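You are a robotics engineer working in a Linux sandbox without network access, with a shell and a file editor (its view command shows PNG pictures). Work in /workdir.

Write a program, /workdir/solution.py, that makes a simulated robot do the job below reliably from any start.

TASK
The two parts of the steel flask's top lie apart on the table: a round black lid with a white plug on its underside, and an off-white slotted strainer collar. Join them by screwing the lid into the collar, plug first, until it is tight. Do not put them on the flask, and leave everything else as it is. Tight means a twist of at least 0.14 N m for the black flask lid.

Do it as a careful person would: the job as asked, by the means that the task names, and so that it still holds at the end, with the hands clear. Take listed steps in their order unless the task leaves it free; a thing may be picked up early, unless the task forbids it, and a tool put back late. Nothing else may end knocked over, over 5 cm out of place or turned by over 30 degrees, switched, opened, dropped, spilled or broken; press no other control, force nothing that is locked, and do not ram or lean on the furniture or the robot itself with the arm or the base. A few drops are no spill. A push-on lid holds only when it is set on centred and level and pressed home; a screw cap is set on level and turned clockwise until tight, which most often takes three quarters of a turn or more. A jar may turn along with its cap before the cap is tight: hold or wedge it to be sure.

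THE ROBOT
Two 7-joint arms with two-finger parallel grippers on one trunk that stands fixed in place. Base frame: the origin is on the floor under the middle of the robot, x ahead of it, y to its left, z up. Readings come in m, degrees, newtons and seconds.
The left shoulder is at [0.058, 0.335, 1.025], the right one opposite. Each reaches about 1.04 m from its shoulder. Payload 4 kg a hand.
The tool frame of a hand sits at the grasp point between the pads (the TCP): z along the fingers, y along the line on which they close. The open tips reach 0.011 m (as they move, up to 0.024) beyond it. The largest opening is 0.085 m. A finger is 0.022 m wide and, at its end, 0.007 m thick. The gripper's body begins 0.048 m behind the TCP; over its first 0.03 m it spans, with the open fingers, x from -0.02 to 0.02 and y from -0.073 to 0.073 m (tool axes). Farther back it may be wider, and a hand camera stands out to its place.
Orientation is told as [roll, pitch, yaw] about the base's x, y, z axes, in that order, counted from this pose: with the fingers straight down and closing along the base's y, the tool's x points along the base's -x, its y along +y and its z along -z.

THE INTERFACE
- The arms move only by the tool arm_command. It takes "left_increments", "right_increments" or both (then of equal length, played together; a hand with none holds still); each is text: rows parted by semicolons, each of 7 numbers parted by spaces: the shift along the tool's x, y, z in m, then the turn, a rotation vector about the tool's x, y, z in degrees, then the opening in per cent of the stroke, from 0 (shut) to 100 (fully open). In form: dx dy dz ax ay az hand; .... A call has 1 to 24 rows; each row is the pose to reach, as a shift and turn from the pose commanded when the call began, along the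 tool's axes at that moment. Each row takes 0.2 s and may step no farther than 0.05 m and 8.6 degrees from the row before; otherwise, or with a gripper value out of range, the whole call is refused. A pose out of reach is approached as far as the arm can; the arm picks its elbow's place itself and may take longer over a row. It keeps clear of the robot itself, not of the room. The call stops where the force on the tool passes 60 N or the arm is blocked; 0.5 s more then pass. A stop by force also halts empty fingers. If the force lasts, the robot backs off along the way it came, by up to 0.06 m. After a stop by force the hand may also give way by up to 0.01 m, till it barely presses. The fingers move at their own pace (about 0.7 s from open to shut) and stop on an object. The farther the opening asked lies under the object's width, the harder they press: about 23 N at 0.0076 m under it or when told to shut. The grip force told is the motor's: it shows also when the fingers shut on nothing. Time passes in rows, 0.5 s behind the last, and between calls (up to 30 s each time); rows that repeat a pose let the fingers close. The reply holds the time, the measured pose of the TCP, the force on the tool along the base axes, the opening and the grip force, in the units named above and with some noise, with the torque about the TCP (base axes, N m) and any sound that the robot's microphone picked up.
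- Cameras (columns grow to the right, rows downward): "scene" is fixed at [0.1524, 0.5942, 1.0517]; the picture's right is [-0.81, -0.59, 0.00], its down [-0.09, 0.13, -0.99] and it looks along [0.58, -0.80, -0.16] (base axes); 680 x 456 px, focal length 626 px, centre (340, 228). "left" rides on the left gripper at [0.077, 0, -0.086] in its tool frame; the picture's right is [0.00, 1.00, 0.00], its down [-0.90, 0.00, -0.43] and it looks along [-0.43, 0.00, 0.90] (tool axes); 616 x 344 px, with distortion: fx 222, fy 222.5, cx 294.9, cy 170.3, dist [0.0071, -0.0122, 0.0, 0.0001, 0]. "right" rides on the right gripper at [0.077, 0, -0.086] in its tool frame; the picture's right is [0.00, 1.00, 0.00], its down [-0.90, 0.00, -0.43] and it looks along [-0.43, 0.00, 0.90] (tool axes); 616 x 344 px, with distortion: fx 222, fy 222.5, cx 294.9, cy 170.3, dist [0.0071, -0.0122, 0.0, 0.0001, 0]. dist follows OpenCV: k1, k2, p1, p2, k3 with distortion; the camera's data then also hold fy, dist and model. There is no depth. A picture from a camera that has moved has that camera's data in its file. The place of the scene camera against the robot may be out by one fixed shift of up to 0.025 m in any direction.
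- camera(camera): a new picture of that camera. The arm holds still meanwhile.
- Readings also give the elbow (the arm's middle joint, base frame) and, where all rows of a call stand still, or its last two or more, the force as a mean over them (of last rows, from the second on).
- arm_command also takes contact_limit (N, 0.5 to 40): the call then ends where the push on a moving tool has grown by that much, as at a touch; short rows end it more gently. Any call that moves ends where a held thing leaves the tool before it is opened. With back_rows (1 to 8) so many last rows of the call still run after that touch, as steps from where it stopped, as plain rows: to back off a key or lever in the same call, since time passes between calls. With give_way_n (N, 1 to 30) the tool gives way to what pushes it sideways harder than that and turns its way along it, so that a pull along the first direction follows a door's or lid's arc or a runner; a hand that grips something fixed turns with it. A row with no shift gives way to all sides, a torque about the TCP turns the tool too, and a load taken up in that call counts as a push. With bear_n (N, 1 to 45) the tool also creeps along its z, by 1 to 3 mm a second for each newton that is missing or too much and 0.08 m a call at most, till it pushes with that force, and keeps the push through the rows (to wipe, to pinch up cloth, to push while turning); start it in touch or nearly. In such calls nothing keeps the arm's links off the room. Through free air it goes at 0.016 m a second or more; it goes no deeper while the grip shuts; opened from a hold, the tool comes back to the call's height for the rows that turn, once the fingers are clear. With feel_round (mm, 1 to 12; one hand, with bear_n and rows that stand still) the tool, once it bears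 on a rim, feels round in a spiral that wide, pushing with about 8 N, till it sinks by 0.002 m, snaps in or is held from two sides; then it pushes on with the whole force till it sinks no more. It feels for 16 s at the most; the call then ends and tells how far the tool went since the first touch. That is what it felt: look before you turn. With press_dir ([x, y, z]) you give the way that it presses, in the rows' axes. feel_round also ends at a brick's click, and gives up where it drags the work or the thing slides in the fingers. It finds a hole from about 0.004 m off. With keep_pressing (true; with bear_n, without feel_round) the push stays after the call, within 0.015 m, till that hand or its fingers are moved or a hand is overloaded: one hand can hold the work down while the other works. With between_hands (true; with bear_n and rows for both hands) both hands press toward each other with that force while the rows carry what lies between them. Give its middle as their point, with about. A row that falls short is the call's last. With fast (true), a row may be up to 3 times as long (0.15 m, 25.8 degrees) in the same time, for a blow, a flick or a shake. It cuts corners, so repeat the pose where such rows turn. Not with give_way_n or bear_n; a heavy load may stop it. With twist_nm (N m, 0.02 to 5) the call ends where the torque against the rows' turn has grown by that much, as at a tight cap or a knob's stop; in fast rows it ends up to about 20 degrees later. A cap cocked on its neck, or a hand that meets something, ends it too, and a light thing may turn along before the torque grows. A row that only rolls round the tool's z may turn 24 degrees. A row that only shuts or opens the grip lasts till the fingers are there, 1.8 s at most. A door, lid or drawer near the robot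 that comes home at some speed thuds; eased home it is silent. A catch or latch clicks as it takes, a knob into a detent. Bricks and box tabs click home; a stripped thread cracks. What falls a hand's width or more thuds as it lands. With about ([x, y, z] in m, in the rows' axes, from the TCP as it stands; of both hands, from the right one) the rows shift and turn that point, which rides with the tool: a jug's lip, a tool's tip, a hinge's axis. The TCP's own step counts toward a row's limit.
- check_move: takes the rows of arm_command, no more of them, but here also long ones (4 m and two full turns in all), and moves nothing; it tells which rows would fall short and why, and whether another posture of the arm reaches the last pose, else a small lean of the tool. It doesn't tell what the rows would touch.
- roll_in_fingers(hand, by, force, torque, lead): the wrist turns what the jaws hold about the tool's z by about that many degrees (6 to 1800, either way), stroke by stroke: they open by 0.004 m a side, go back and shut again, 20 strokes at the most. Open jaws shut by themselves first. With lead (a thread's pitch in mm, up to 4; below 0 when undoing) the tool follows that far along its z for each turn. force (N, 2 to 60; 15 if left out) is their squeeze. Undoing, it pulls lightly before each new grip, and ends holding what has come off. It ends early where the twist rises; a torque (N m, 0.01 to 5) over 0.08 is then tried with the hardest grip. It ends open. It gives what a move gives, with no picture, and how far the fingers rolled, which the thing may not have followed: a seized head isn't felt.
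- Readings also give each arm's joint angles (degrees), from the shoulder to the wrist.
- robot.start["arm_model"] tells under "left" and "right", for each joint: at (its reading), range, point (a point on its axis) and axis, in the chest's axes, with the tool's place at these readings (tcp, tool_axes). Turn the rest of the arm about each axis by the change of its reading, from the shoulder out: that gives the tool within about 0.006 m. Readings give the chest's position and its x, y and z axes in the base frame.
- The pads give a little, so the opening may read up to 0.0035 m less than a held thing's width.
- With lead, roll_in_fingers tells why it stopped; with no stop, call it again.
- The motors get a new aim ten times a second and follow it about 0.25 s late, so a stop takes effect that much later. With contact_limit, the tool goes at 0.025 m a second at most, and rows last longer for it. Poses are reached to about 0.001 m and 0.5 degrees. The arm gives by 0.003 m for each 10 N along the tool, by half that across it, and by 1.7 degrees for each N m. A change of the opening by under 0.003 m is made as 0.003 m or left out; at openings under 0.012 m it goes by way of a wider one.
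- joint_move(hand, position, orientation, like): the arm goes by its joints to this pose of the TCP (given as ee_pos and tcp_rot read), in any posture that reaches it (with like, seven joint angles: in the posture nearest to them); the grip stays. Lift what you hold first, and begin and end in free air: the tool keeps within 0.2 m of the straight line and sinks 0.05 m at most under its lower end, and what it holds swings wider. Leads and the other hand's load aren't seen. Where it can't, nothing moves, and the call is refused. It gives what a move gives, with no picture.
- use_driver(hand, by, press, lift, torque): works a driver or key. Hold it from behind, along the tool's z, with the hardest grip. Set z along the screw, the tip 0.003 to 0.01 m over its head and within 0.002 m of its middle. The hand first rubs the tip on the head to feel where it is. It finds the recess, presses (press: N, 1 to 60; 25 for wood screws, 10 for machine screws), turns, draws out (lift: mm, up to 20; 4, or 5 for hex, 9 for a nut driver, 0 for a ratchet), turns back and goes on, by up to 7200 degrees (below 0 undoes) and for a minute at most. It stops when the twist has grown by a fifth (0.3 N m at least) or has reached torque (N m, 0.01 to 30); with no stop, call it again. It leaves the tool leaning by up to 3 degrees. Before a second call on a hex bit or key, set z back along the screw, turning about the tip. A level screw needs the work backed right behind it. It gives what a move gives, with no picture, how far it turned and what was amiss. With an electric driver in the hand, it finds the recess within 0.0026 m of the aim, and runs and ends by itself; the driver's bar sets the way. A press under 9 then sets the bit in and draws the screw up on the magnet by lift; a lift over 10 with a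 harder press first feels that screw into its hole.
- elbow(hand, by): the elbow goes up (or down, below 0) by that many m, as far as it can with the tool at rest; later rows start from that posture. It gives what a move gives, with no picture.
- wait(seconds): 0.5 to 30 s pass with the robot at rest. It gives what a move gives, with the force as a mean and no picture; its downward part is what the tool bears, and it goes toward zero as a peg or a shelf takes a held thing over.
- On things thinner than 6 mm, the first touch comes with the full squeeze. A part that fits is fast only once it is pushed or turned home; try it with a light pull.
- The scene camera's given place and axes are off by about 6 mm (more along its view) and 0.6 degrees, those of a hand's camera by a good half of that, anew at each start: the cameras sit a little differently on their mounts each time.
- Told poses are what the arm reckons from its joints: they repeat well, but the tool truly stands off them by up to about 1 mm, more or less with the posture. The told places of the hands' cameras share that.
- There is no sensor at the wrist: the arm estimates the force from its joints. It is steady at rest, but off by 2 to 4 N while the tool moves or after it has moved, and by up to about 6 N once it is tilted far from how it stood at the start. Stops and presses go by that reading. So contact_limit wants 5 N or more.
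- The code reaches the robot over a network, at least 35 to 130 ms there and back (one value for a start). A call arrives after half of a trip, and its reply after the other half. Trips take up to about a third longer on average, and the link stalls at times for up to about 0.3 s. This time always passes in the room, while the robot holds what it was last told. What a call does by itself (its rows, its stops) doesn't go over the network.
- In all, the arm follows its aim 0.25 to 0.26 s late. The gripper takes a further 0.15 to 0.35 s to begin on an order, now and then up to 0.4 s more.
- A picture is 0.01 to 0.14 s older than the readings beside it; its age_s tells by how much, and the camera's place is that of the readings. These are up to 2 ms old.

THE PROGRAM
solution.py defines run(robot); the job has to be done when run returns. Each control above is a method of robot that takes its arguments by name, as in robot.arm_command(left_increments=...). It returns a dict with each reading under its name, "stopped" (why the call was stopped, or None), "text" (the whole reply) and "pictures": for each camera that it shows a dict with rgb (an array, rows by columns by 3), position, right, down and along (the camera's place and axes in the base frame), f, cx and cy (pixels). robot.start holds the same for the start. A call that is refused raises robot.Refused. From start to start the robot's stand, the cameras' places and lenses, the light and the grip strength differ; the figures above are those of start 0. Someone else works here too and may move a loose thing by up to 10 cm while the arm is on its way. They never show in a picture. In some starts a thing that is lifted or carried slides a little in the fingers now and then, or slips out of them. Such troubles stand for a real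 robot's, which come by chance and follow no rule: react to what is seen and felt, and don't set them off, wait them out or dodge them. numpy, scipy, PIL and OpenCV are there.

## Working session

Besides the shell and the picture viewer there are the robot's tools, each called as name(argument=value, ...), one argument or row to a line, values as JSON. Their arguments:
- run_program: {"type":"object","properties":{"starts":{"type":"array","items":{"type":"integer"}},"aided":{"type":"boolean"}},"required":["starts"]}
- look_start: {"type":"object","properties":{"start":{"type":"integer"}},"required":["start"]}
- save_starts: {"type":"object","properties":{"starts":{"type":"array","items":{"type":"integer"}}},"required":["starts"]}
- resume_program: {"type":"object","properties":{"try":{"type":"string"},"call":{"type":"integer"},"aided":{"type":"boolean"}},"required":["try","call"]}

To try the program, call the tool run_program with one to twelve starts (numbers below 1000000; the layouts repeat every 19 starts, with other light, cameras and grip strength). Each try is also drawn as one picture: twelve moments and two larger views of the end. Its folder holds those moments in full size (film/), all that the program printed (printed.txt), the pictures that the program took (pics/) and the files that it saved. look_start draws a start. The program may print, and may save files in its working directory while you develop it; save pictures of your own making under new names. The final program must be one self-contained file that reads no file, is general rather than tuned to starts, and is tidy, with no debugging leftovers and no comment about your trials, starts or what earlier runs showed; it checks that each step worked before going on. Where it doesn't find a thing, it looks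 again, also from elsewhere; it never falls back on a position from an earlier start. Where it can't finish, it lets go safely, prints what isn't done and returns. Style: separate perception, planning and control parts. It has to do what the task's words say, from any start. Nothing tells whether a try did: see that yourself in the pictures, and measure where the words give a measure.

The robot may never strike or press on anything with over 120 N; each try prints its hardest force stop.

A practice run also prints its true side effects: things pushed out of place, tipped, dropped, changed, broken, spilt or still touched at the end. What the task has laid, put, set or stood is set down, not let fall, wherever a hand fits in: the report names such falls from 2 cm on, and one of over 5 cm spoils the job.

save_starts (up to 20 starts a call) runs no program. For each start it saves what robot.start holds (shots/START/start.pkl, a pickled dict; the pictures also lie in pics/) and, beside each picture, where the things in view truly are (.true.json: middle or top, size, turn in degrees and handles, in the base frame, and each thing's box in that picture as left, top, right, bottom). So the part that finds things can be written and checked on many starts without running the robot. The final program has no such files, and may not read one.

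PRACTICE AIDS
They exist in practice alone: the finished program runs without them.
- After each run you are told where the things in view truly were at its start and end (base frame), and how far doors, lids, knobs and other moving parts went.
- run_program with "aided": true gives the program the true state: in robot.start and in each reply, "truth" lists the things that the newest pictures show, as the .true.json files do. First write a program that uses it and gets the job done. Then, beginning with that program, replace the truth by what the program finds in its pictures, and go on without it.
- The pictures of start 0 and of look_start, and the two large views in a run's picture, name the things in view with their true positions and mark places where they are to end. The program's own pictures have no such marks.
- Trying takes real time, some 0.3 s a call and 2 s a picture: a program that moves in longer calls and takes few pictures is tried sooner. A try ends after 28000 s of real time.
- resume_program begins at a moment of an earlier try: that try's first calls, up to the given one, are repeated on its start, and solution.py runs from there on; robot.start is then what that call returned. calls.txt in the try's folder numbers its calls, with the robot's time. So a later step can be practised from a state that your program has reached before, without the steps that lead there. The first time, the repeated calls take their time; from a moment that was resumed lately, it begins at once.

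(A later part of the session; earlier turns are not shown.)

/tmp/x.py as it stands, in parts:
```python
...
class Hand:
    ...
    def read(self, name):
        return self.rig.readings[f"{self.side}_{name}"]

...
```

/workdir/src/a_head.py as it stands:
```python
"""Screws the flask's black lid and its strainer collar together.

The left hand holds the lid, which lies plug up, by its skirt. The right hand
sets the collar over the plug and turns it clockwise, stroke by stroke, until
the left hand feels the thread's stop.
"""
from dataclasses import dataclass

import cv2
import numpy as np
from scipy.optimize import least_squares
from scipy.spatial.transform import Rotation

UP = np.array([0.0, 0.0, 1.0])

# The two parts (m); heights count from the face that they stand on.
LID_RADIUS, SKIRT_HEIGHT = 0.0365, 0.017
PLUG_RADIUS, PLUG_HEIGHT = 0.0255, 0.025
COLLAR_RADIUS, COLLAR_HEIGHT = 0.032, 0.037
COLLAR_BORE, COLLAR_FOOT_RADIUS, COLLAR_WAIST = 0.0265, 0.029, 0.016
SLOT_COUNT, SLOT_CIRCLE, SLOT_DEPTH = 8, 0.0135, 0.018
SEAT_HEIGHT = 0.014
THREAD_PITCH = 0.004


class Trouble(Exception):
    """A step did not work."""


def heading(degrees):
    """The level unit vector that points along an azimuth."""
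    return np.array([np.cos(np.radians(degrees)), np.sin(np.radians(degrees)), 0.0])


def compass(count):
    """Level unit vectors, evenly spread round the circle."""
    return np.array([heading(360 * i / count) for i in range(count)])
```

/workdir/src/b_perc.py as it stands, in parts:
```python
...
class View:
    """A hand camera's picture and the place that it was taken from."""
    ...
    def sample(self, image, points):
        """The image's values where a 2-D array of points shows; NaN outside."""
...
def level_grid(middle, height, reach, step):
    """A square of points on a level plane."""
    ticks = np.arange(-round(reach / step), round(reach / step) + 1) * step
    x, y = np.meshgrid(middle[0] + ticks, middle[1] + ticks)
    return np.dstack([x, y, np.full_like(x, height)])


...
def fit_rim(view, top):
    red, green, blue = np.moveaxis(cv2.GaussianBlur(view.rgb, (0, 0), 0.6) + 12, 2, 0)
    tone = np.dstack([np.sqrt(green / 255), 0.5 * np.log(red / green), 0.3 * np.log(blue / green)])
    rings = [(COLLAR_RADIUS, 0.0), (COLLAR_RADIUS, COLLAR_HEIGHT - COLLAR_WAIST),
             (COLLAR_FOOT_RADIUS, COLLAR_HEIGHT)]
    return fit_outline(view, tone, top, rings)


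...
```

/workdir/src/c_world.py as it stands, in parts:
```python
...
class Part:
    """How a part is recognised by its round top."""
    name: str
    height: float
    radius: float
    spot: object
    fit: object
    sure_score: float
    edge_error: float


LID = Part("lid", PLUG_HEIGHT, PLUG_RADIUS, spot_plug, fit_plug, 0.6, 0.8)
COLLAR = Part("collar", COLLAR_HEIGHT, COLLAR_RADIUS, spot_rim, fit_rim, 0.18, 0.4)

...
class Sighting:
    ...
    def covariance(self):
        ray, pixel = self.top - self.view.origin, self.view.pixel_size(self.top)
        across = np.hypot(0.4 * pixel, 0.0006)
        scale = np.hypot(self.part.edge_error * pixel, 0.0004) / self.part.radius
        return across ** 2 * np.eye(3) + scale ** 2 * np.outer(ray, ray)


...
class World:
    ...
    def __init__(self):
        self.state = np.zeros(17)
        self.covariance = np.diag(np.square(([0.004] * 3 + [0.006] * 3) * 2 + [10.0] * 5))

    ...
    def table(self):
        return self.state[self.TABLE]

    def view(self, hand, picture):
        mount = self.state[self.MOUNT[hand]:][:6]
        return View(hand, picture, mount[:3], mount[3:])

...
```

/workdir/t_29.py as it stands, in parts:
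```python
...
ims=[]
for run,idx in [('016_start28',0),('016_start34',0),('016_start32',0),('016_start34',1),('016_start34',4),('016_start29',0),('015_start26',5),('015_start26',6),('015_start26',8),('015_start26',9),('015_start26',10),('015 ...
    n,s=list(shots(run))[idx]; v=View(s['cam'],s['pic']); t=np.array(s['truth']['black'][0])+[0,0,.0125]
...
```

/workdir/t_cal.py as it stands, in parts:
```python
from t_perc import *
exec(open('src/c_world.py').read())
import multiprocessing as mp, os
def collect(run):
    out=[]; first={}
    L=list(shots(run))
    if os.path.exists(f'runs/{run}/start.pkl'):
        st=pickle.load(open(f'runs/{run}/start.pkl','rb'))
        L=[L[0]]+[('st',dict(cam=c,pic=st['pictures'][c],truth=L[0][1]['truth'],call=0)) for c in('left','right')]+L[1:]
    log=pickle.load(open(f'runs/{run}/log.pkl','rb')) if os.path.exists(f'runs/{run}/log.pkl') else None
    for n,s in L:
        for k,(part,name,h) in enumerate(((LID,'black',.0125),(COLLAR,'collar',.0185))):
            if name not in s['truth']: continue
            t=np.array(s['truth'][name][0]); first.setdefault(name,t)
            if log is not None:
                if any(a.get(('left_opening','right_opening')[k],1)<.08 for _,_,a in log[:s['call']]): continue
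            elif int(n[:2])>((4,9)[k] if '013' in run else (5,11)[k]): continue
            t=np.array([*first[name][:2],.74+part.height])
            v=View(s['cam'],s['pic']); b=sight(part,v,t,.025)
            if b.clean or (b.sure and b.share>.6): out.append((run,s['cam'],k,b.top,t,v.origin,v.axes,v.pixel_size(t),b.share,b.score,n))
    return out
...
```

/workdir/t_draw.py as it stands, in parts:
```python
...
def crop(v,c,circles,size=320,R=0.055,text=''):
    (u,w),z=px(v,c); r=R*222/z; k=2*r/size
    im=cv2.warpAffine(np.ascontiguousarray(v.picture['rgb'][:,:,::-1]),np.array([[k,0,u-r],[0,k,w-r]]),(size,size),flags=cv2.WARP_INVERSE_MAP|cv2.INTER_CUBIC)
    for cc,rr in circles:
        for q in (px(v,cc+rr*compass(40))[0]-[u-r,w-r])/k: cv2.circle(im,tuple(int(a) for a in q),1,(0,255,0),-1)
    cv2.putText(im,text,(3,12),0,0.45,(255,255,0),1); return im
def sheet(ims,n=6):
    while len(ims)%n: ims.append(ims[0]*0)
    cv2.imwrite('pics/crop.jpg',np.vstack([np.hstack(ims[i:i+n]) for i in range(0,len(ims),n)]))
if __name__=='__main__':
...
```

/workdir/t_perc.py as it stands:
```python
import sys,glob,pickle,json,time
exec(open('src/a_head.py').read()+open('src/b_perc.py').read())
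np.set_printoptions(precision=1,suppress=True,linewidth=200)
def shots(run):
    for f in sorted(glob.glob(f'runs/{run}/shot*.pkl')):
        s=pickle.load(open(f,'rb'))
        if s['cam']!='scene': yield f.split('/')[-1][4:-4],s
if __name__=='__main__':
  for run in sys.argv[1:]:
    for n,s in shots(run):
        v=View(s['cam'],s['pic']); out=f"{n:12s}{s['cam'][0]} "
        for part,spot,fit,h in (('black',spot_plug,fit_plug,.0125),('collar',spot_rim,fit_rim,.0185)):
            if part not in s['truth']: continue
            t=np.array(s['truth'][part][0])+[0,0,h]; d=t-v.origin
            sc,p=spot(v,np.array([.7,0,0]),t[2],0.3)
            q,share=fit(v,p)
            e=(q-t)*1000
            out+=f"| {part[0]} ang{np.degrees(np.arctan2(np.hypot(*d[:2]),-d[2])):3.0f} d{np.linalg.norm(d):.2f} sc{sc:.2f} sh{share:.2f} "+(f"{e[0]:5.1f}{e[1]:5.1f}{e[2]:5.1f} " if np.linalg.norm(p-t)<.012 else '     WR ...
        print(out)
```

```bash
cd /workdir
python3 - <<'EOF'
s=open('src/a_head.py').read()
s=s.replace("PLUG_RADIUS, PLUG_HEIGHT = 0.0255, 0.025","PLUG_RADIUS, PLUG_HEIGHT, PLUG_ROUNDING = 0.0255, 0.025, 0.0017")
open('src/a_head.py','w').write(s)
s=open('src/c_world.py').read()
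s=s.replace('''    sure_score: float
    edge_error: float
''','''    sure_score: float
    radius_error: float
''').replace('LID = Part("lid", PLUG_HEIGHT, PLUG_RADIUS, spot_plug, fit_plug, 0.6, 0.8)','LID = Part("lid", PLUG_HEIGHT - PLUG_ROUNDING, PLUG_RADIUS, spot_plug, fit_plug, 0.45, 0.0007)')
s=s.replace("fit_rim, 0.18, 0.4)","fit_rim, 0.18, 0.0003)")
s=s.replace('''        across = np.hypot(0.4 * pixel, 0.0006)
        scale = np.hypot(self.part.edge_error * pixel, 0.0004) / self.part.radius''','''        across = np.hypot(0.3 * pixel, 0.0005)
        scale = self.part.radius_error * np.hypot(1, pixel / 0.002) / self.part.radius''')
s=s.replace("([0.004] * 3 + [0.006] * 3) * 2","([0.0025, 0.0025, 0.0045] + [0.004] * 3) * 2")
s+='''class Clutter:
    """How high things stand on the table, as far as no picture shows bare table through them."""

    CELL, REACH, TALLEST = 0.005, 0.40, 0.25

    def __init__(self, views, parts):
        middle = np.mean(parts, axis=0)
        self.grid = level_grid(middle, middle[2], self.REACH, self.CELL)
        masks = [(view, self._table_mask(view, parts)) for view in views]
        filled = [~np.any([view.sample(mask, self.grid + height * UP) > 0.9 for view, mask in masks], axis=0)
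                  for height in np.arange(0, self.TALLEST, 0.01)]
        self.bare = ~filled[0]
        self.on_table = self._table_top(middle)
        self.heights = (0.01 * np.cumprod(filled, axis=0).sum(axis=0) * self.on_table).astype(np.float32)

    @staticmethod
    def _table_mask(view, parts):
        """Marks the pixels that have the colour which prevails round the parts."""
        red, green, blue = np.moveaxis(np.log(cv2.GaussianBlur(view.rgb, (0, 0), 0.8) + 12), 2, 0)
        tone = np.dstack([red - green, green - blue, 0.2 * green])
        around = view.sample(tone, np.array([part + 0.055 * compass(60) for part in parts])).reshape(-1, 3)
        around = around[~np.isnan(around[:, 0])]
        if not len(around):
            return np.zeros(red.shape, np.float32)
        alike = (np.linalg.norm(around[:, None] - around, axis=2) < 0.2).sum(axis=1)
        return (np.linalg.norm(tone - around[np.argmax(alike)], axis=2) < 0.3).astype(np.float32)

    def _table_top(self, middle):
        """The convex outline of the largest stretch of bare table."""
        bare = cv2.morphologyEx(self.bare.astype(np.uint8), cv2.MORPH_OPEN, np.ones((3, 3), np.uint8))
        outlines = cv2.findContours(bare, cv2.RETR_EXTERNAL, cv2.CHAIN_APPROX_SIMPLE)[0]
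        top = np.zeros_like(bare)
        if outlines:
            cv2.fillConvexPoly(top, cv2.convexHull(max(outlines, key=cv2.contourArea)), 1)
        return top.astype(bool)


'''
open('src/c_world.py','w').write(s)
s=open('src/b_perc.py').read()
s=s.replace('''    rings = [(COLLAR_RADIUS, 0.0), (COLLAR_RADIUS, COLLAR_HEIGHT - COLLAR_WAIST),
             (COLLAR_FOOT_RADIUS, COLLAR_HEIGHT)]''','''    rings = [(COLLAR_RADIUS, 0.0), (COLLAR_RADIUS, COLLAR_HEIGHT - COLLAR_WAIST),
             (COLLAR_FOOT_RADIUS, COLLAR_HEIGHT)]''')
open('src/b_perc.py','w').write(s)
EOF
cat > t_map.py <<'EOF'
from t_perc import *
exec(open('src/c_world.py').read())
ims=[]
for run,idx in [('016_start29',[0,1,4,5]),('015_start26',[0,1,4,5]),('015_start20',[0,1,4,5]),('016_start34',[0,1,4]),('016_start32',[0,1,4]),('016_start31',[0,1,4]),('016_start30',[0,1,4]),('016_start27',[0,1,4])]:
    L=list(shots(run)); st=pickle.load(open(f'runs/{run}/start.pkl','rb'))
    views=[View(L[i][1]['cam'],L[i][1]['pic']) for i in idx]+[View(c,st['pictures'][c]) for c in('left','right')]
    parts=[np.array([*L[1][1]['truth'][n][0][:2],.74]) for n in('black','collar')]
    t0=time.time(); c=Clutter(views,parts)
    im=cv2.applyColorMap(np.uint8(c.heights/.25*255),cv2.COLORMAP_JET); im[c.bare]=(200,200,200); im[~c.on_table]//=3
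    im=cv2.resize(np.ascontiguousarray(im[::-1]),(480,480),interpolation=cv2.INTER_NEAREST); cv2.putText(im,run,(3,12),0,0.45,(255,255,0),1); ims.append(im)
print(time.time()-t0)
cv2.imwrite('pics/crop.jpg',np.vstack([np.hstack(ims[i:i+4]) for i in (0,4)]))
EOF
python3 t_map.py
```

```text
0.10197091102600098
```

View /workdir/pics/crop.jpg

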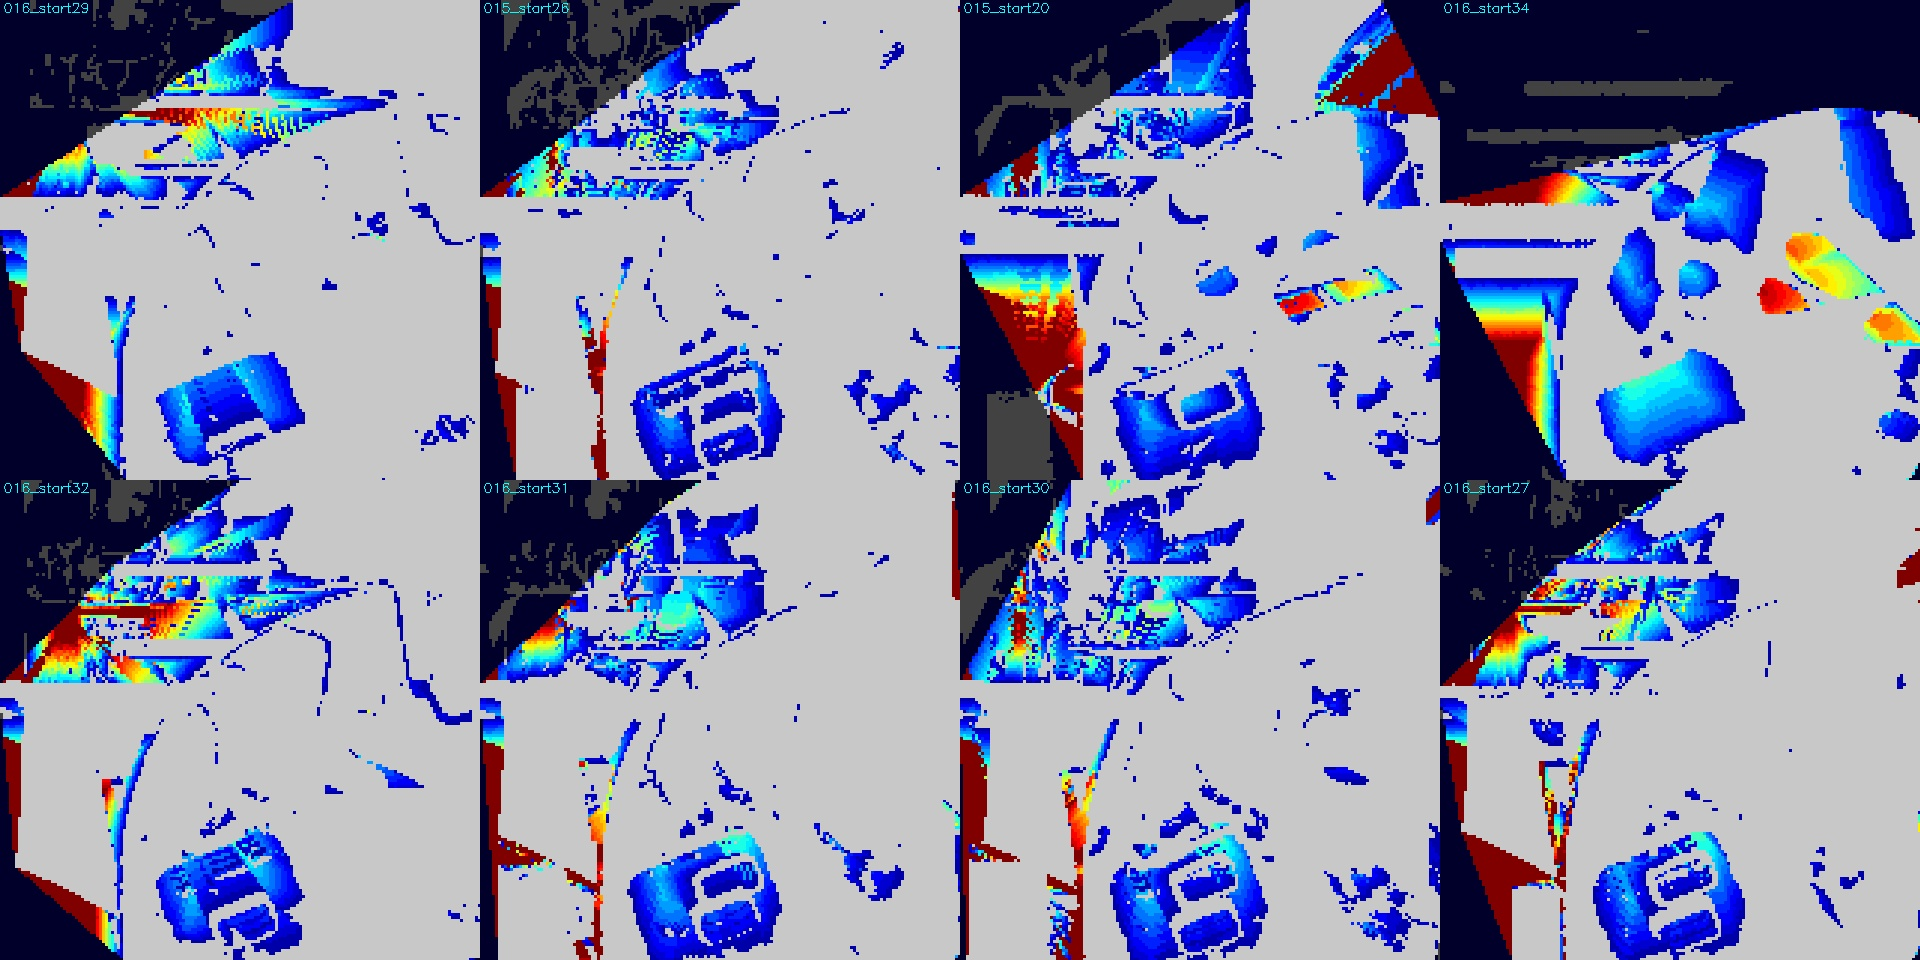

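```bash
cd /workdir && cat build.sh && wc -l src/*.py && cat src/a_head.py src/b_perc.py
```

```text
#!/bin/bash
# build.sh [dev]
cd /workdir; cat src/[a-e]*.py > solution.py; [ "$1" = dev ] && cat src/z_dev.py >> solution.py; python3 -c "import ast;ast.parse(open('solution.py').read())"
   39 src/a_head.py
  189 src/b_perc.py
  153 src/c_world.py
  104 src/d_plan.py
  343 src/e_ctrl.py
   46 src/z_dev.py
  874 total
"""Screws the flask's black lid and its strainer collar together.

The left hand holds the lid, which lies plug up, by its skirt. The right hand
sets the collar over the plug and turns it clockwise, stroke by stroke, until
the left hand feels the thread's stop.
"""
from dataclasses import dataclass

import cv2
import numpy as np
from scipy.optimize import least_squares
from scipy.spatial.transform import Rotation

UP = np.array([0.0, 0.0, 1.0])

# The two parts (m); heights count from the face that they stand on.
LID_RADIUS, SKIRT_HEIGHT = 0.0365, 0.017
PLUG_RADIUS, PLUG_HEIGHT, PLUG_ROUNDING = 0.0255, 0.025, 0.0017
COLLAR_RADIUS, COLLAR_HEIGHT = 0.032, 0.037
COLLAR_BORE, COLLAR_FOOT_RADIUS, COLLAR_WAIST = 0.0265, 0.029, 0.016
SLOT_COUNT, SLOT_CIRCLE, SLOT_DEPTH = 8, 0.0135, 0.018
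SEAT_HEIGHT = 0.014
THREAD_PITCH = 0.004


class Trouble(Exception):
    """A step did not work."""


def heading(degrees):
    """The level unit vector that points along an azimuth."""
    return np.array([np.cos(np.radians(degrees)), np.sin(np.radians(degrees)), 0.0])


def compass(count):
    """Level unit vectors, evenly spread round the circle."""
    return np.array([heading(360 * i / count) for i in range(count)])


# ---------------------------------------------------------------- perception

OUTLINE_POINTS = 90


class View:
    """A hand camera's picture and the place that it was taken from."""

    def __init__(self, hand, picture, shift=np.zeros(3), turn=np.zeros(3)):
        self.hand, self.picture = hand, picture
        told = np.column_stack([picture["right"], picture["down"], picture["along"]])
        self.origin = np.array(picture["position"]) + told @ shift
        self.axes = told @ Rotation.from_rotvec(turn).as_matrix()
        self.rgb = np.asarray(picture["rgb"], np.float32)

    def pixel_size(self, point):
        """How much of the world a pixel covers at a point."""
        return float((point - self.origin) @ self.axes[:, 2]) / self.picture["f"]

    def sample(self, image, points):
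        """The image's values where a 2-D array of points shows; NaN outside."""
        local = (points - self.origin) @ self.axes
        depth = np.maximum(local[..., 2], 1e-6)
        x, y = np.clip(local[..., 0] / depth, -2, 2), np.clip(local[..., 1] / depth, -2, 2)
        k1, k2, p1, p2, k3 = self.picture.get("dist", np.zeros(5))
        r2 = x * x + y * y
        gain = 1 + r2 * (k1 + r2 * (k2 + r2 * k3))
        u = x * gain + 2 * p1 * x * y + p2 * (r2 + 2 * x * x)
        v = y * gain + 2 * p2 * x * y + p1 * (r2 + 2 * y * y)
        u = self.picture["cx"] + self.picture["f"] * u
        v = self.picture["cy"] + self.picture.get("fy", self.picture["f"]) * v
        u[r2 > 3.0] = -10
        return cv2.remap(image, u.astype(np.float32), v.astype(np.float32), cv2.INTER_LINEAR,
                         borderMode=cv2.BORDER_CONSTANT, borderValue=(np.nan,) * 4)


def level_grid(middle, height, reach, step):
    """A square of points on a level plane."""
    ticks = np.arange(-round(reach / step), round(reach / step) + 1) * step
    x, y = np.meshgrid(middle[0] + ticks, middle[1] + ticks)
    return np.dstack([x, y, np.full_like(x, height)])


def shifted(image, offset):
    """The image's values a fixed offset (columns, rows) away from each pixel."""
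    matrix = np.array([[1, 0, offset[0]], [0, 1, offset[1]]], np.float32)
    return cv2.warpAffine(image, matrix, image.shape[::-1], borderMode=cv2.BORDER_REPLICATE,
                          flags=cv2.INTER_LINEAR | cv2.WARP_INVERSE_MAP)


def ring_response(image, step, radius, width, order):
    """At each pixel, one angular harmonic of the image on a ring round it."""
    half = int((radius + 2 * width) / step)
    y, x = np.mgrid[-half:half + 1, -half:half + 1] * step
    weight = np.exp(-0.5 * ((np.hypot(x, y) - radius) / width) ** 2)
    kernel = weight / weight.sum() * np.exp(-1j * order * np.arctan2(y, x))

    def correlate(plane):
        plane = np.ascontiguousarray(plane, np.float32)
        return cv2.filter2D(plane, -1, kernel.real) + 1j * cv2.filter2D(plane, -1, kernel.imag)

    if np.iscomplexobj(image):
        return correlate(image.real) + 1j * correlate(image.imag)
    return correlate(image)


def best_cell(score, grid):
    """The highest score and the grid point that has it."""
    row, column = np.unravel_index(np.argmax(score), score.shape)
    return float(score[row, column]), grid[row, column].copy()


def spot_plug(view, middle, height, reach):
    """The likeliest place of a white disc within a black ring on a level plane."""
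    step = 0.002
    grid = level_grid(middle, height, reach + LID_RADIUS + 0.02, step)
    top = view.sample(view.rgb, grid)
    white = np.log(np.nan_to_num(top.min(axis=2), nan=0.0) + 12)
    light = np.log(np.nan_to_num(top.max(axis=2), nan=255.0) + 12)
    edges, surrounds = [], []
    for way in compass(16)[:, :2] / step:
        disc = np.minimum(shifted(white, way * 0.85 * PLUG_RADIUS), shifted(white, way * 0.4 * PLUG_RADIUS))
        ring = np.min([shifted(light, way * PLUG_RADIUS * k) for k in (1.15, 1.3, 1.45)], axis=0)
        edges.append(disc - ring)
        surrounds.append(shifted(light, way * 1.35 * LID_RADIUS) - ring)
    score = np.sort(edges, axis=0)[1:8].mean(axis=0)
    score[np.sort(surrounds, axis=0)[-4] < 0.3] = 0
    score[np.linalg.norm(grid[..., :2] - middle[:2], axis=2) > reach] = 0
    return best_cell(score, grid)


def slot_pattern(view, grid, step):
    """How much the picture looks like the collar's star of slots round each grid point."""
    light = np.log(np.nan_to_num(view.sample(view.rgb.mean(axis=2), grid), nan=100.0) + 12)
    detail = cv2.GaussianBlur(light, (0, 0), 0.0008 / step) - cv2.GaussianBlur(light, (0, 0), 0.0025 / step)
    power = ring_response(detail ** 2, step, SLOT_CIRCLE, 0.003, 0).real
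    return np.abs(ring_response(detail, step, SLOT_CIRCLE, 0.003, SLOT_COUNT)) / np.sqrt(power + 2e-4)


def spot_rim(view, middle, height, reach):
    """The likeliest place of a round rim with a star of slots under it on a level plane."""
    step = 0.001
    grid = level_grid(middle, height, reach + COLLAR_RADIUS + 0.01, step)
    tone = np.log(np.nan_to_num(view.sample(view.rgb[..., 1], grid), nan=100.0) + 12)
    along_y, along_x = np.gradient(cv2.GaussianBlur(tone, (0, 0), 1.0))
    slope = along_x + 1j * along_y
    lines = slope ** 2 / (np.abs(slope) ** 2 + 0.03 ** 2)
    roundness = ring_response(lines, step, (COLLAR_RADIUS + COLLAR_BORE) / 2, 0.003, 2).real
    slots = cv2.dilate(slot_pattern(view, grid - SLOT_DEPTH * UP, step), np.ones((5, 5), np.uint8))
    score = np.maximum(roundness, 0) * slots
    score[np.linalg.norm(grid[..., :2] - middle[:2], axis=2) > reach] = 0
    return best_cell(score, grid)


def edge_profiles(view, tone, top, rings, offsets):
    """Edge strengths across the outline that an upright round body would show.

    The body is a stack of rings (radius, depth under its top). A tone with one
    channel has to fall outward; with more, any change counts.
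    """
    ways = compass(OUTLINE_POINTS)
    circles = np.array([top - depth * UP + radius * ways for radius, depth in rings]) - view.origin
    circles *= (top[2] - view.origin[2]) / circles[..., 2:]
    outline = view.origin + circles[np.argmax((circles * ways).sum(axis=2), axis=0), np.arange(len(ways))]
    points = outline[:, None] + offsets[None, :, None] * ways[:, None]
    span = max(0.7 * view.pixel_size(top), 0.0005) * ways[:, None]
    drop = np.nan_to_num(view.sample(tone, points - span) - view.sample(tone, points + span))
    return np.linalg.norm(drop, axis=2) if drop.ndim == 3 else np.maximum(drop, 0)


def fit_outline(view, tone, top, rings):
    """Fits a round body's outline to a picture, starting from a guess of its top's middle.

    Gives that middle, and the share of the outline that lies on an edge.
    """
    model = np.column_stack([compass(OUTLINE_POINTS)[:, :2], np.ones(OUTLINE_POINTS)])

    def moved(point, change):
        point = point + [change[0], change[1], 0]
        return view.origin + (point - view.origin) * rings[0][0] / (rings[0][0] + change[2])

    step = 0.0005
    strength = edge_profiles(view, tone, top, rings, np.arange(-16, 17) * step)
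    strength /= strength + np.median(strength.max(axis=1)) + 1e-6
    changes = np.mgrid[-7:8, -7:8, -4:5].reshape(3, -1).T
    votes = strength[np.arange(OUTLINE_POINTS), np.rint(changes @ model.T).astype(int) + 16].sum(axis=1)
    top = moved(top, changes[np.argmax(votes)] * step)

    for _ in range(2):
        slack = max(0.5 * view.pixel_size(top), 0.0004)
        offsets = np.linspace(-4, 4, 33) * slack
        strength = edge_profiles(view, tone, top, rings, offsets)
        peak = strength.max(axis=1)
        crest = np.maximum(strength - 0.7 * peak[:, None], 0) + 1e-9
        found = (crest * offsets).sum(axis=1) / crest.sum(axis=1)
        trust = np.clip(peak / max(np.median(peak), 1e-3), 0, 1) * (peak > 0.04)
        miss = found
        for _ in range(6):
            weight = trust / np.sqrt(1 + (miss / slack) ** 4)
            change = np.linalg.lstsq(model * weight[:, None], found * weight, rcond=None)[0]
            miss = found - model @ change
        top = moved(top, change)
    return top, float(np.mean((np.abs(miss) < 1.5 * slack) & (trust > 0.3)))


def fit_plug(view, top):
    white = view.rgb.min(axis=2)
    brightest = np.nanmax(view.sample(white, top + 0.6 * PLUG_RADIUS * compass(12)[None]), initial=1.0)
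    return fit_outline(view, white / brightest, top, [(PLUG_RADIUS, 0.0)])


def fit_rim(view, top):
    red, green, blue = np.moveaxis(cv2.GaussianBlur(view.rgb, (0, 0), 0.6) + 12, 2, 0)
    tone = np.dstack([np.sqrt(green / 255), 0.5 * np.log(red / green), 0.3 * np.log(blue / green)])
    rings = [(COLLAR_RADIUS, 0.0), (COLLAR_RADIUS, COLLAR_HEIGHT - COLLAR_WAIST),
             (COLLAR_FOOT_RADIUS, COLLAR_HEIGHT)]
    return fit_outline(view, tone, top, rings)


def collar_axis(view, top):
    """The way from the middle of the collar's slots to the middle of its rim."""
    step = 0.0004
    grid = level_grid(top, top[2] - SLOT_DEPTH, 0.03, step)
    score = slot_pattern(view, grid, step) * (np.linalg.norm(grid[..., :2] - top[:2], axis=2) < 0.009)
    weight = np.maximum(score - 0.8 * score.max(), 0) + 1e-12
    axis = top - (grid * weight[..., None]).sum(axis=(0, 1)) / weight.sum()
    return axis / np.linalg.norm(axis)
```

```bash
cd /workdir && cat src/c_world.py src/d_plan.py
```

```text
@dataclass(frozen=True)
class Part:
    """How a part is recognised by its round top."""
    name: str
    height: float
    radius: float
    spot: object
    fit: object
    sure_score: float
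    radius_error: float


LID = Part("lid", PLUG_HEIGHT - PLUG_ROUNDING, PLUG_RADIUS, spot_plug, fit_plug, 0.45, 0.0007)
COLLAR = Part("collar", COLLAR_HEIGHT, COLLAR_RADIUS, spot_rim, fit_rim, 0.18, 0.0003)


@dataclass
class Sighting:
    """The middle of a part's top as one picture shows it."""
    part: Part
    view: View
    top: np.ndarray
    score: float
    share: float

    @property
    def sure(self):
        return self.score >= self.part.sure_score and self.share >= 0.5

    @property
    def clean(self):
        return self.score >= 0.5 * self.part.sure_score and self.share >= 0.8

    def covariance(self):
        ray, pixel = self.top - self.view.origin, self.view.pixel_size(self.top)
        across = np.hypot(0.3 * pixel, 0.0005)
        scale = self.part.radius_error * np.hypot(1, pixel / 0.002) / self.part.radius
        return across ** 2 * np.eye(3) + scale ** 2 * np.outer(ray, ray)


def sight(part, view, guess, reach):
    """The best match for a part whose top is at the guess's height and within reach of it."""
    score, top = part.spot(view, guess, guess[2], reach)
    if score <= 0:
        return Sighting(part, view, top, 0.0, 0.0)
    top, share = part.fit(view, top)
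    return Sighting(part, view, top, score, share)


def sight_at_any_height(part, view):
    """The best match for a part anywhere below the camera."""
    drops = 0.18 * 1.1 ** np.arange(13)
    guesses = [view.origin + drop * np.array([*view.axes[:2, 2], -1.0]) for drop in drops]
    return max((sight(part, view, guess, drop) for guess, drop in zip(guesses, drops)),
               key=lambda seen: seen.score * seen.share)


class World:
    """A Kalman filter of the cameras' mounting errors, the table's height and the parts' places."""

    MOUNT = {"left": 0, "right": 6}
    TABLE = 12
    PLACE = {"lid": 13, "collar": 15}

    def __init__(self):
        self.state = np.zeros(17)
        self.covariance = np.diag(np.square(([0.0025, 0.0025, 0.0045] + [0.004] * 3) * 2 + [10.0] * 5))

    @property
    def table(self):
        return self.state[self.TABLE]

    def view(self, hand, picture):
        mount = self.state[self.MOUNT[hand]:][:6]
        return View(hand, picture, mount[:3], mount[3:])

    def place(self, part):
        """The middle of the face that the part stands on."""
        return np.append(self.state[self.PLACE[part.name]:][:2], self.table)

    def top(self, part):
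        return self.place(part) + part.height * UP

    def forget(self, part):
        """Allows for the part having been moved."""
        index = self.PLACE[part.name]
        self.covariance[index:index + 2, index:index + 2] += np.eye(2)

    def _update(self, error, model, noise):
        spread = model @ self.covariance @ model.T + noise
        if error @ np.linalg.solve(spread, error) > 20:
            return False
        gain = self.covariance @ model.T @ np.linalg.inv(spread)
        keep = np.eye(len(self.state)) - gain @ model
        self.state = self.state + gain @ error
        self.covariance = keep @ self.covariance @ keep.T + gain @ noise @ gain.T
        return True

    def accept(self, seen):
        """Takes in a sighting of a part on the table, unless it contradicts what is known."""
        mount, index = self.MOUNT[seen.view.hand], self.PLACE[seen.part.name]
        model = np.zeros((3, len(self.state)))
        model[:, mount:mount + 3] = -seen.view.axes
        model[:, mount + 3:mount + 6] = np.cross(seen.top - seen.view.origin, seen.view.axes.T).T
        model[0, index] = model[1, index + 1] = model[2, self.TABLE] = 1
        return self._update(seen.top - self.top(seen.part), model, seen.covariance())

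    def accept_grip(self, part, pose):
        """Takes in that a part is midway between the fingers of a hand at this pose."""
        across = pose.axes[:, 1]
        model = np.zeros((1, len(self.state)))
        model[0, self.PLACE[part.name]:][:2] = across[:2]
        error = np.array([(pose.position - self.place(part))[:2] @ across[:2]])
        self._update(error, model, np.array([[0.0008 ** 2]]))


class Clutter:
    """How high things stand on the table, as far as no picture shows bare table through them."""

    CELL, REACH, TALLEST = 0.005, 0.40, 0.25

    def __init__(self, views, parts):
        middle = np.mean(parts, axis=0)
        self.grid = level_grid(middle, middle[2], self.REACH, self.CELL)
        masks = [(view, self._table_mask(view, parts)) for view in views]
        filled = [~np.any([view.sample(mask, self.grid + height * UP) > 0.9 for view, mask in masks], axis=0)
                  for height in np.arange(0, self.TALLEST, 0.01)]
        self.bare = ~filled[0]
        self.on_table = self._table_top(middle)
        self.heights = (0.01 * np.cumprod(filled, axis=0).sum(axis=0) * self.on_table).astype(np.float32)

    @staticmethod
    def _table_mask(view, parts):
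        """Marks the pixels that have the colour which prevails round the parts."""
        red, green, blue = np.moveaxis(np.log(cv2.GaussianBlur(view.rgb, (0, 0), 0.8) + 12), 2, 0)
        tone = np.dstack([red - green, green - blue, 0.2 * green])
        around = view.sample(tone, np.array([part + 0.055 * compass(60) for part in parts])).reshape(-1, 3)
        around = around[~np.isnan(around[:, 0])]
        if not len(around):
            return np.zeros(red.shape, np.float32)
        alike = (np.linalg.norm(around[:, None] - around, axis=2) < 0.2).sum(axis=1)
        return (np.linalg.norm(tone - around[np.argmax(alike)], axis=2) < 0.3).astype(np.float32)

    def _table_top(self, middle):
        """The convex outline of the largest stretch of bare table."""
        bare = cv2.morphologyEx(self.bare.astype(np.uint8), cv2.MORPH_OPEN, np.ones((3, 3), np.uint8))
        outlines = cv2.findContours(bare, cv2.RETR_EXTERNAL, cv2.CHAIN_APPROX_SIMPLE)[0]
        top = np.zeros_like(bare)
        if outlines:
            cv2.fillConvexPoly(top, cv2.convexHull(max(outlines, key=cv2.contourArea)), 1)
        return top.astype(bool)


# ------------------------------------------------------------------ planning

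SHOULDERS = {"left": np.array([0.058, 0.335, 1.025]), "right": np.array([0.058, -0.335, 1.025])}
ARM_REACH, WRIST_TO_TCP = 0.728, 0.31
FINGER_WIDTH = 0.022
CAMERA_PLACE, CAMERA_AXIS = np.array([0.077, 0.0, -0.086]), np.array([-0.43, 0.0, 0.903])

# A hand's azimuth points from its fingers to its wrist; its lean counts from upright.
HOLD_AZIMUTH, HOLD_LEAN, HOLD_HEIGHT = 85, 64, 0.003
TURN_LEAN, TURN_HEIGHT = 45, 0.024
STROKE = 24
CARRY_HEIGHT, CRUISE_HEIGHT = 0.032, 0.26

# Joint angles that leave every joint room for the work, and places to look from.
POSTURES = {"left": [-20, 60, -25, 65, -35, 90, 110], "right": [-5, 50, -35, 75, -15, 45, 80]}
LOOKOUTS = {"left": [(0.60, 0.30), (0.45, 0.30), (0.65, 0.45)],
            "right": [(0.60, -0.12), (0.70, -0.05), (0.55, 0.05), (0.45, -0.15), (0.65, -0.32)]}
LOOKOUT_HEIGHT = 1.04


@dataclass
class Pose:
    """A place of the TCP, with the tool's axes as columns."""
    position: np.ndarray
    axes: np.ndarray

    def moved(self, offset):
        return Pose(self.position + offset, self.axes)

    def at_height(self, height):
        return Pose(np.append(self.position[:2], height), self.axes)

    def turned(self, rotation, about):
        """Turned round a point by a rotation vector in degrees."""
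        matrix = Rotation.from_rotvec(rotation, degrees=True).as_matrix()
        return Pose(about + matrix @ (self.position - about), matrix @ self.axes)

    def way_to(self, other):
        """The shift and the turn (degrees) to another pose, in this pose's axes."""
        turn = Rotation.from_matrix(self.axes.T @ other.axes).as_rotvec(degrees=True)
        return self.axes.T @ (other.position - self.position), turn


def leaning_axes(azimuth, lean):
    """Tool axes with level finger travel and the camera on the upper side."""
    back, lean = heading(azimuth), np.radians(lean)
    x = UP * np.sin(lean) - back * np.cos(lean)
    z = -UP * np.cos(lean) - back * np.sin(lean)
    return np.column_stack([x, np.cross(z, x), z])


def fingertip_reach(opening):
    """How far the fingertips stand beyond the TCP at an opening."""
    return np.sqrt(0.057 ** 2 - (opening / 2 - 0.0047) ** 2) - 0.0314


def grip_pose(place, height, azimuth, lean, width):
    """The grip across an upright round thing with the fingers' lowest corners at a height on it."""
    axes = leaning_axes(azimuth, lean)
    corner = place + height * UP + 0.0015 * heading(azimuth)
    return Pose(corner + axes[:, 0] * FINGER_WIDTH / 2 - axes[:, 2] * fingertip_reach(width), axes)


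def lid_grip(place, azimuth):
    return grip_pose(place, HOLD_HEIGHT, azimuth, HOLD_LEAN, 2 * LID_RADIUS)


def collar_grip(place, azimuth):
    return grip_pose(place, TURN_HEIGHT, azimuth, TURN_LEAN, 2 * COLLAR_RADIUS)


def lookouts(hand):
    axes = leaning_axes(HOLD_AZIMUTH, HOLD_LEAN) if hand == "left" else leaning_axes(HOLD_AZIMUTH + 170, TURN_LEAN)
    return [Pose(np.array([x, y, LOOKOUT_HEIGHT]), axes) for x, y in LOOKOUTS[hand]]


def viewpoint(target, azimuth, lean, distance):
    """The pose from which the hand's camera looks straight at a point."""
    axes = leaning_axes(azimuth, lean)
    return Pose(target - axes @ (CAMERA_PLACE + distance * CAMERA_AXIS), axes)


def reachable(hand, pose):
    wrist = pose.position - WRIST_TO_TCP * pose.axes[:, 2]
    return np.linalg.norm(wrist - SHOULDERS[hand]) < ARM_REACH


def plan_hold(lid):
    """The left hand's azimuth at which both hands reach the lid from opposite sides, or None."""
    for azimuth in sorted(range(70, 121, 3), key=lambda value: abs(value - HOLD_AZIMUTH)):
        stroke_ends = [collar_grip(lid + SEAT_HEIGHT * UP, azimuth + 180 + side * STROKE / 2) for side in (-1, 1)]
        if reachable("left", lid_grip(lid, azimuth)) and all(reachable("right", end) for end in stroke_ends):
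            return azimuth
    return None


def plan_pick(collar, wanted):
    """The right hand's azimuth for taking the collar, or None."""
    for azimuth in sorted(range(200, 301, 5), key=lambda value: abs(value - wanted)):
        if reachable("right", collar_grip(collar, azimuth)):
            return azimuth
    return None
```

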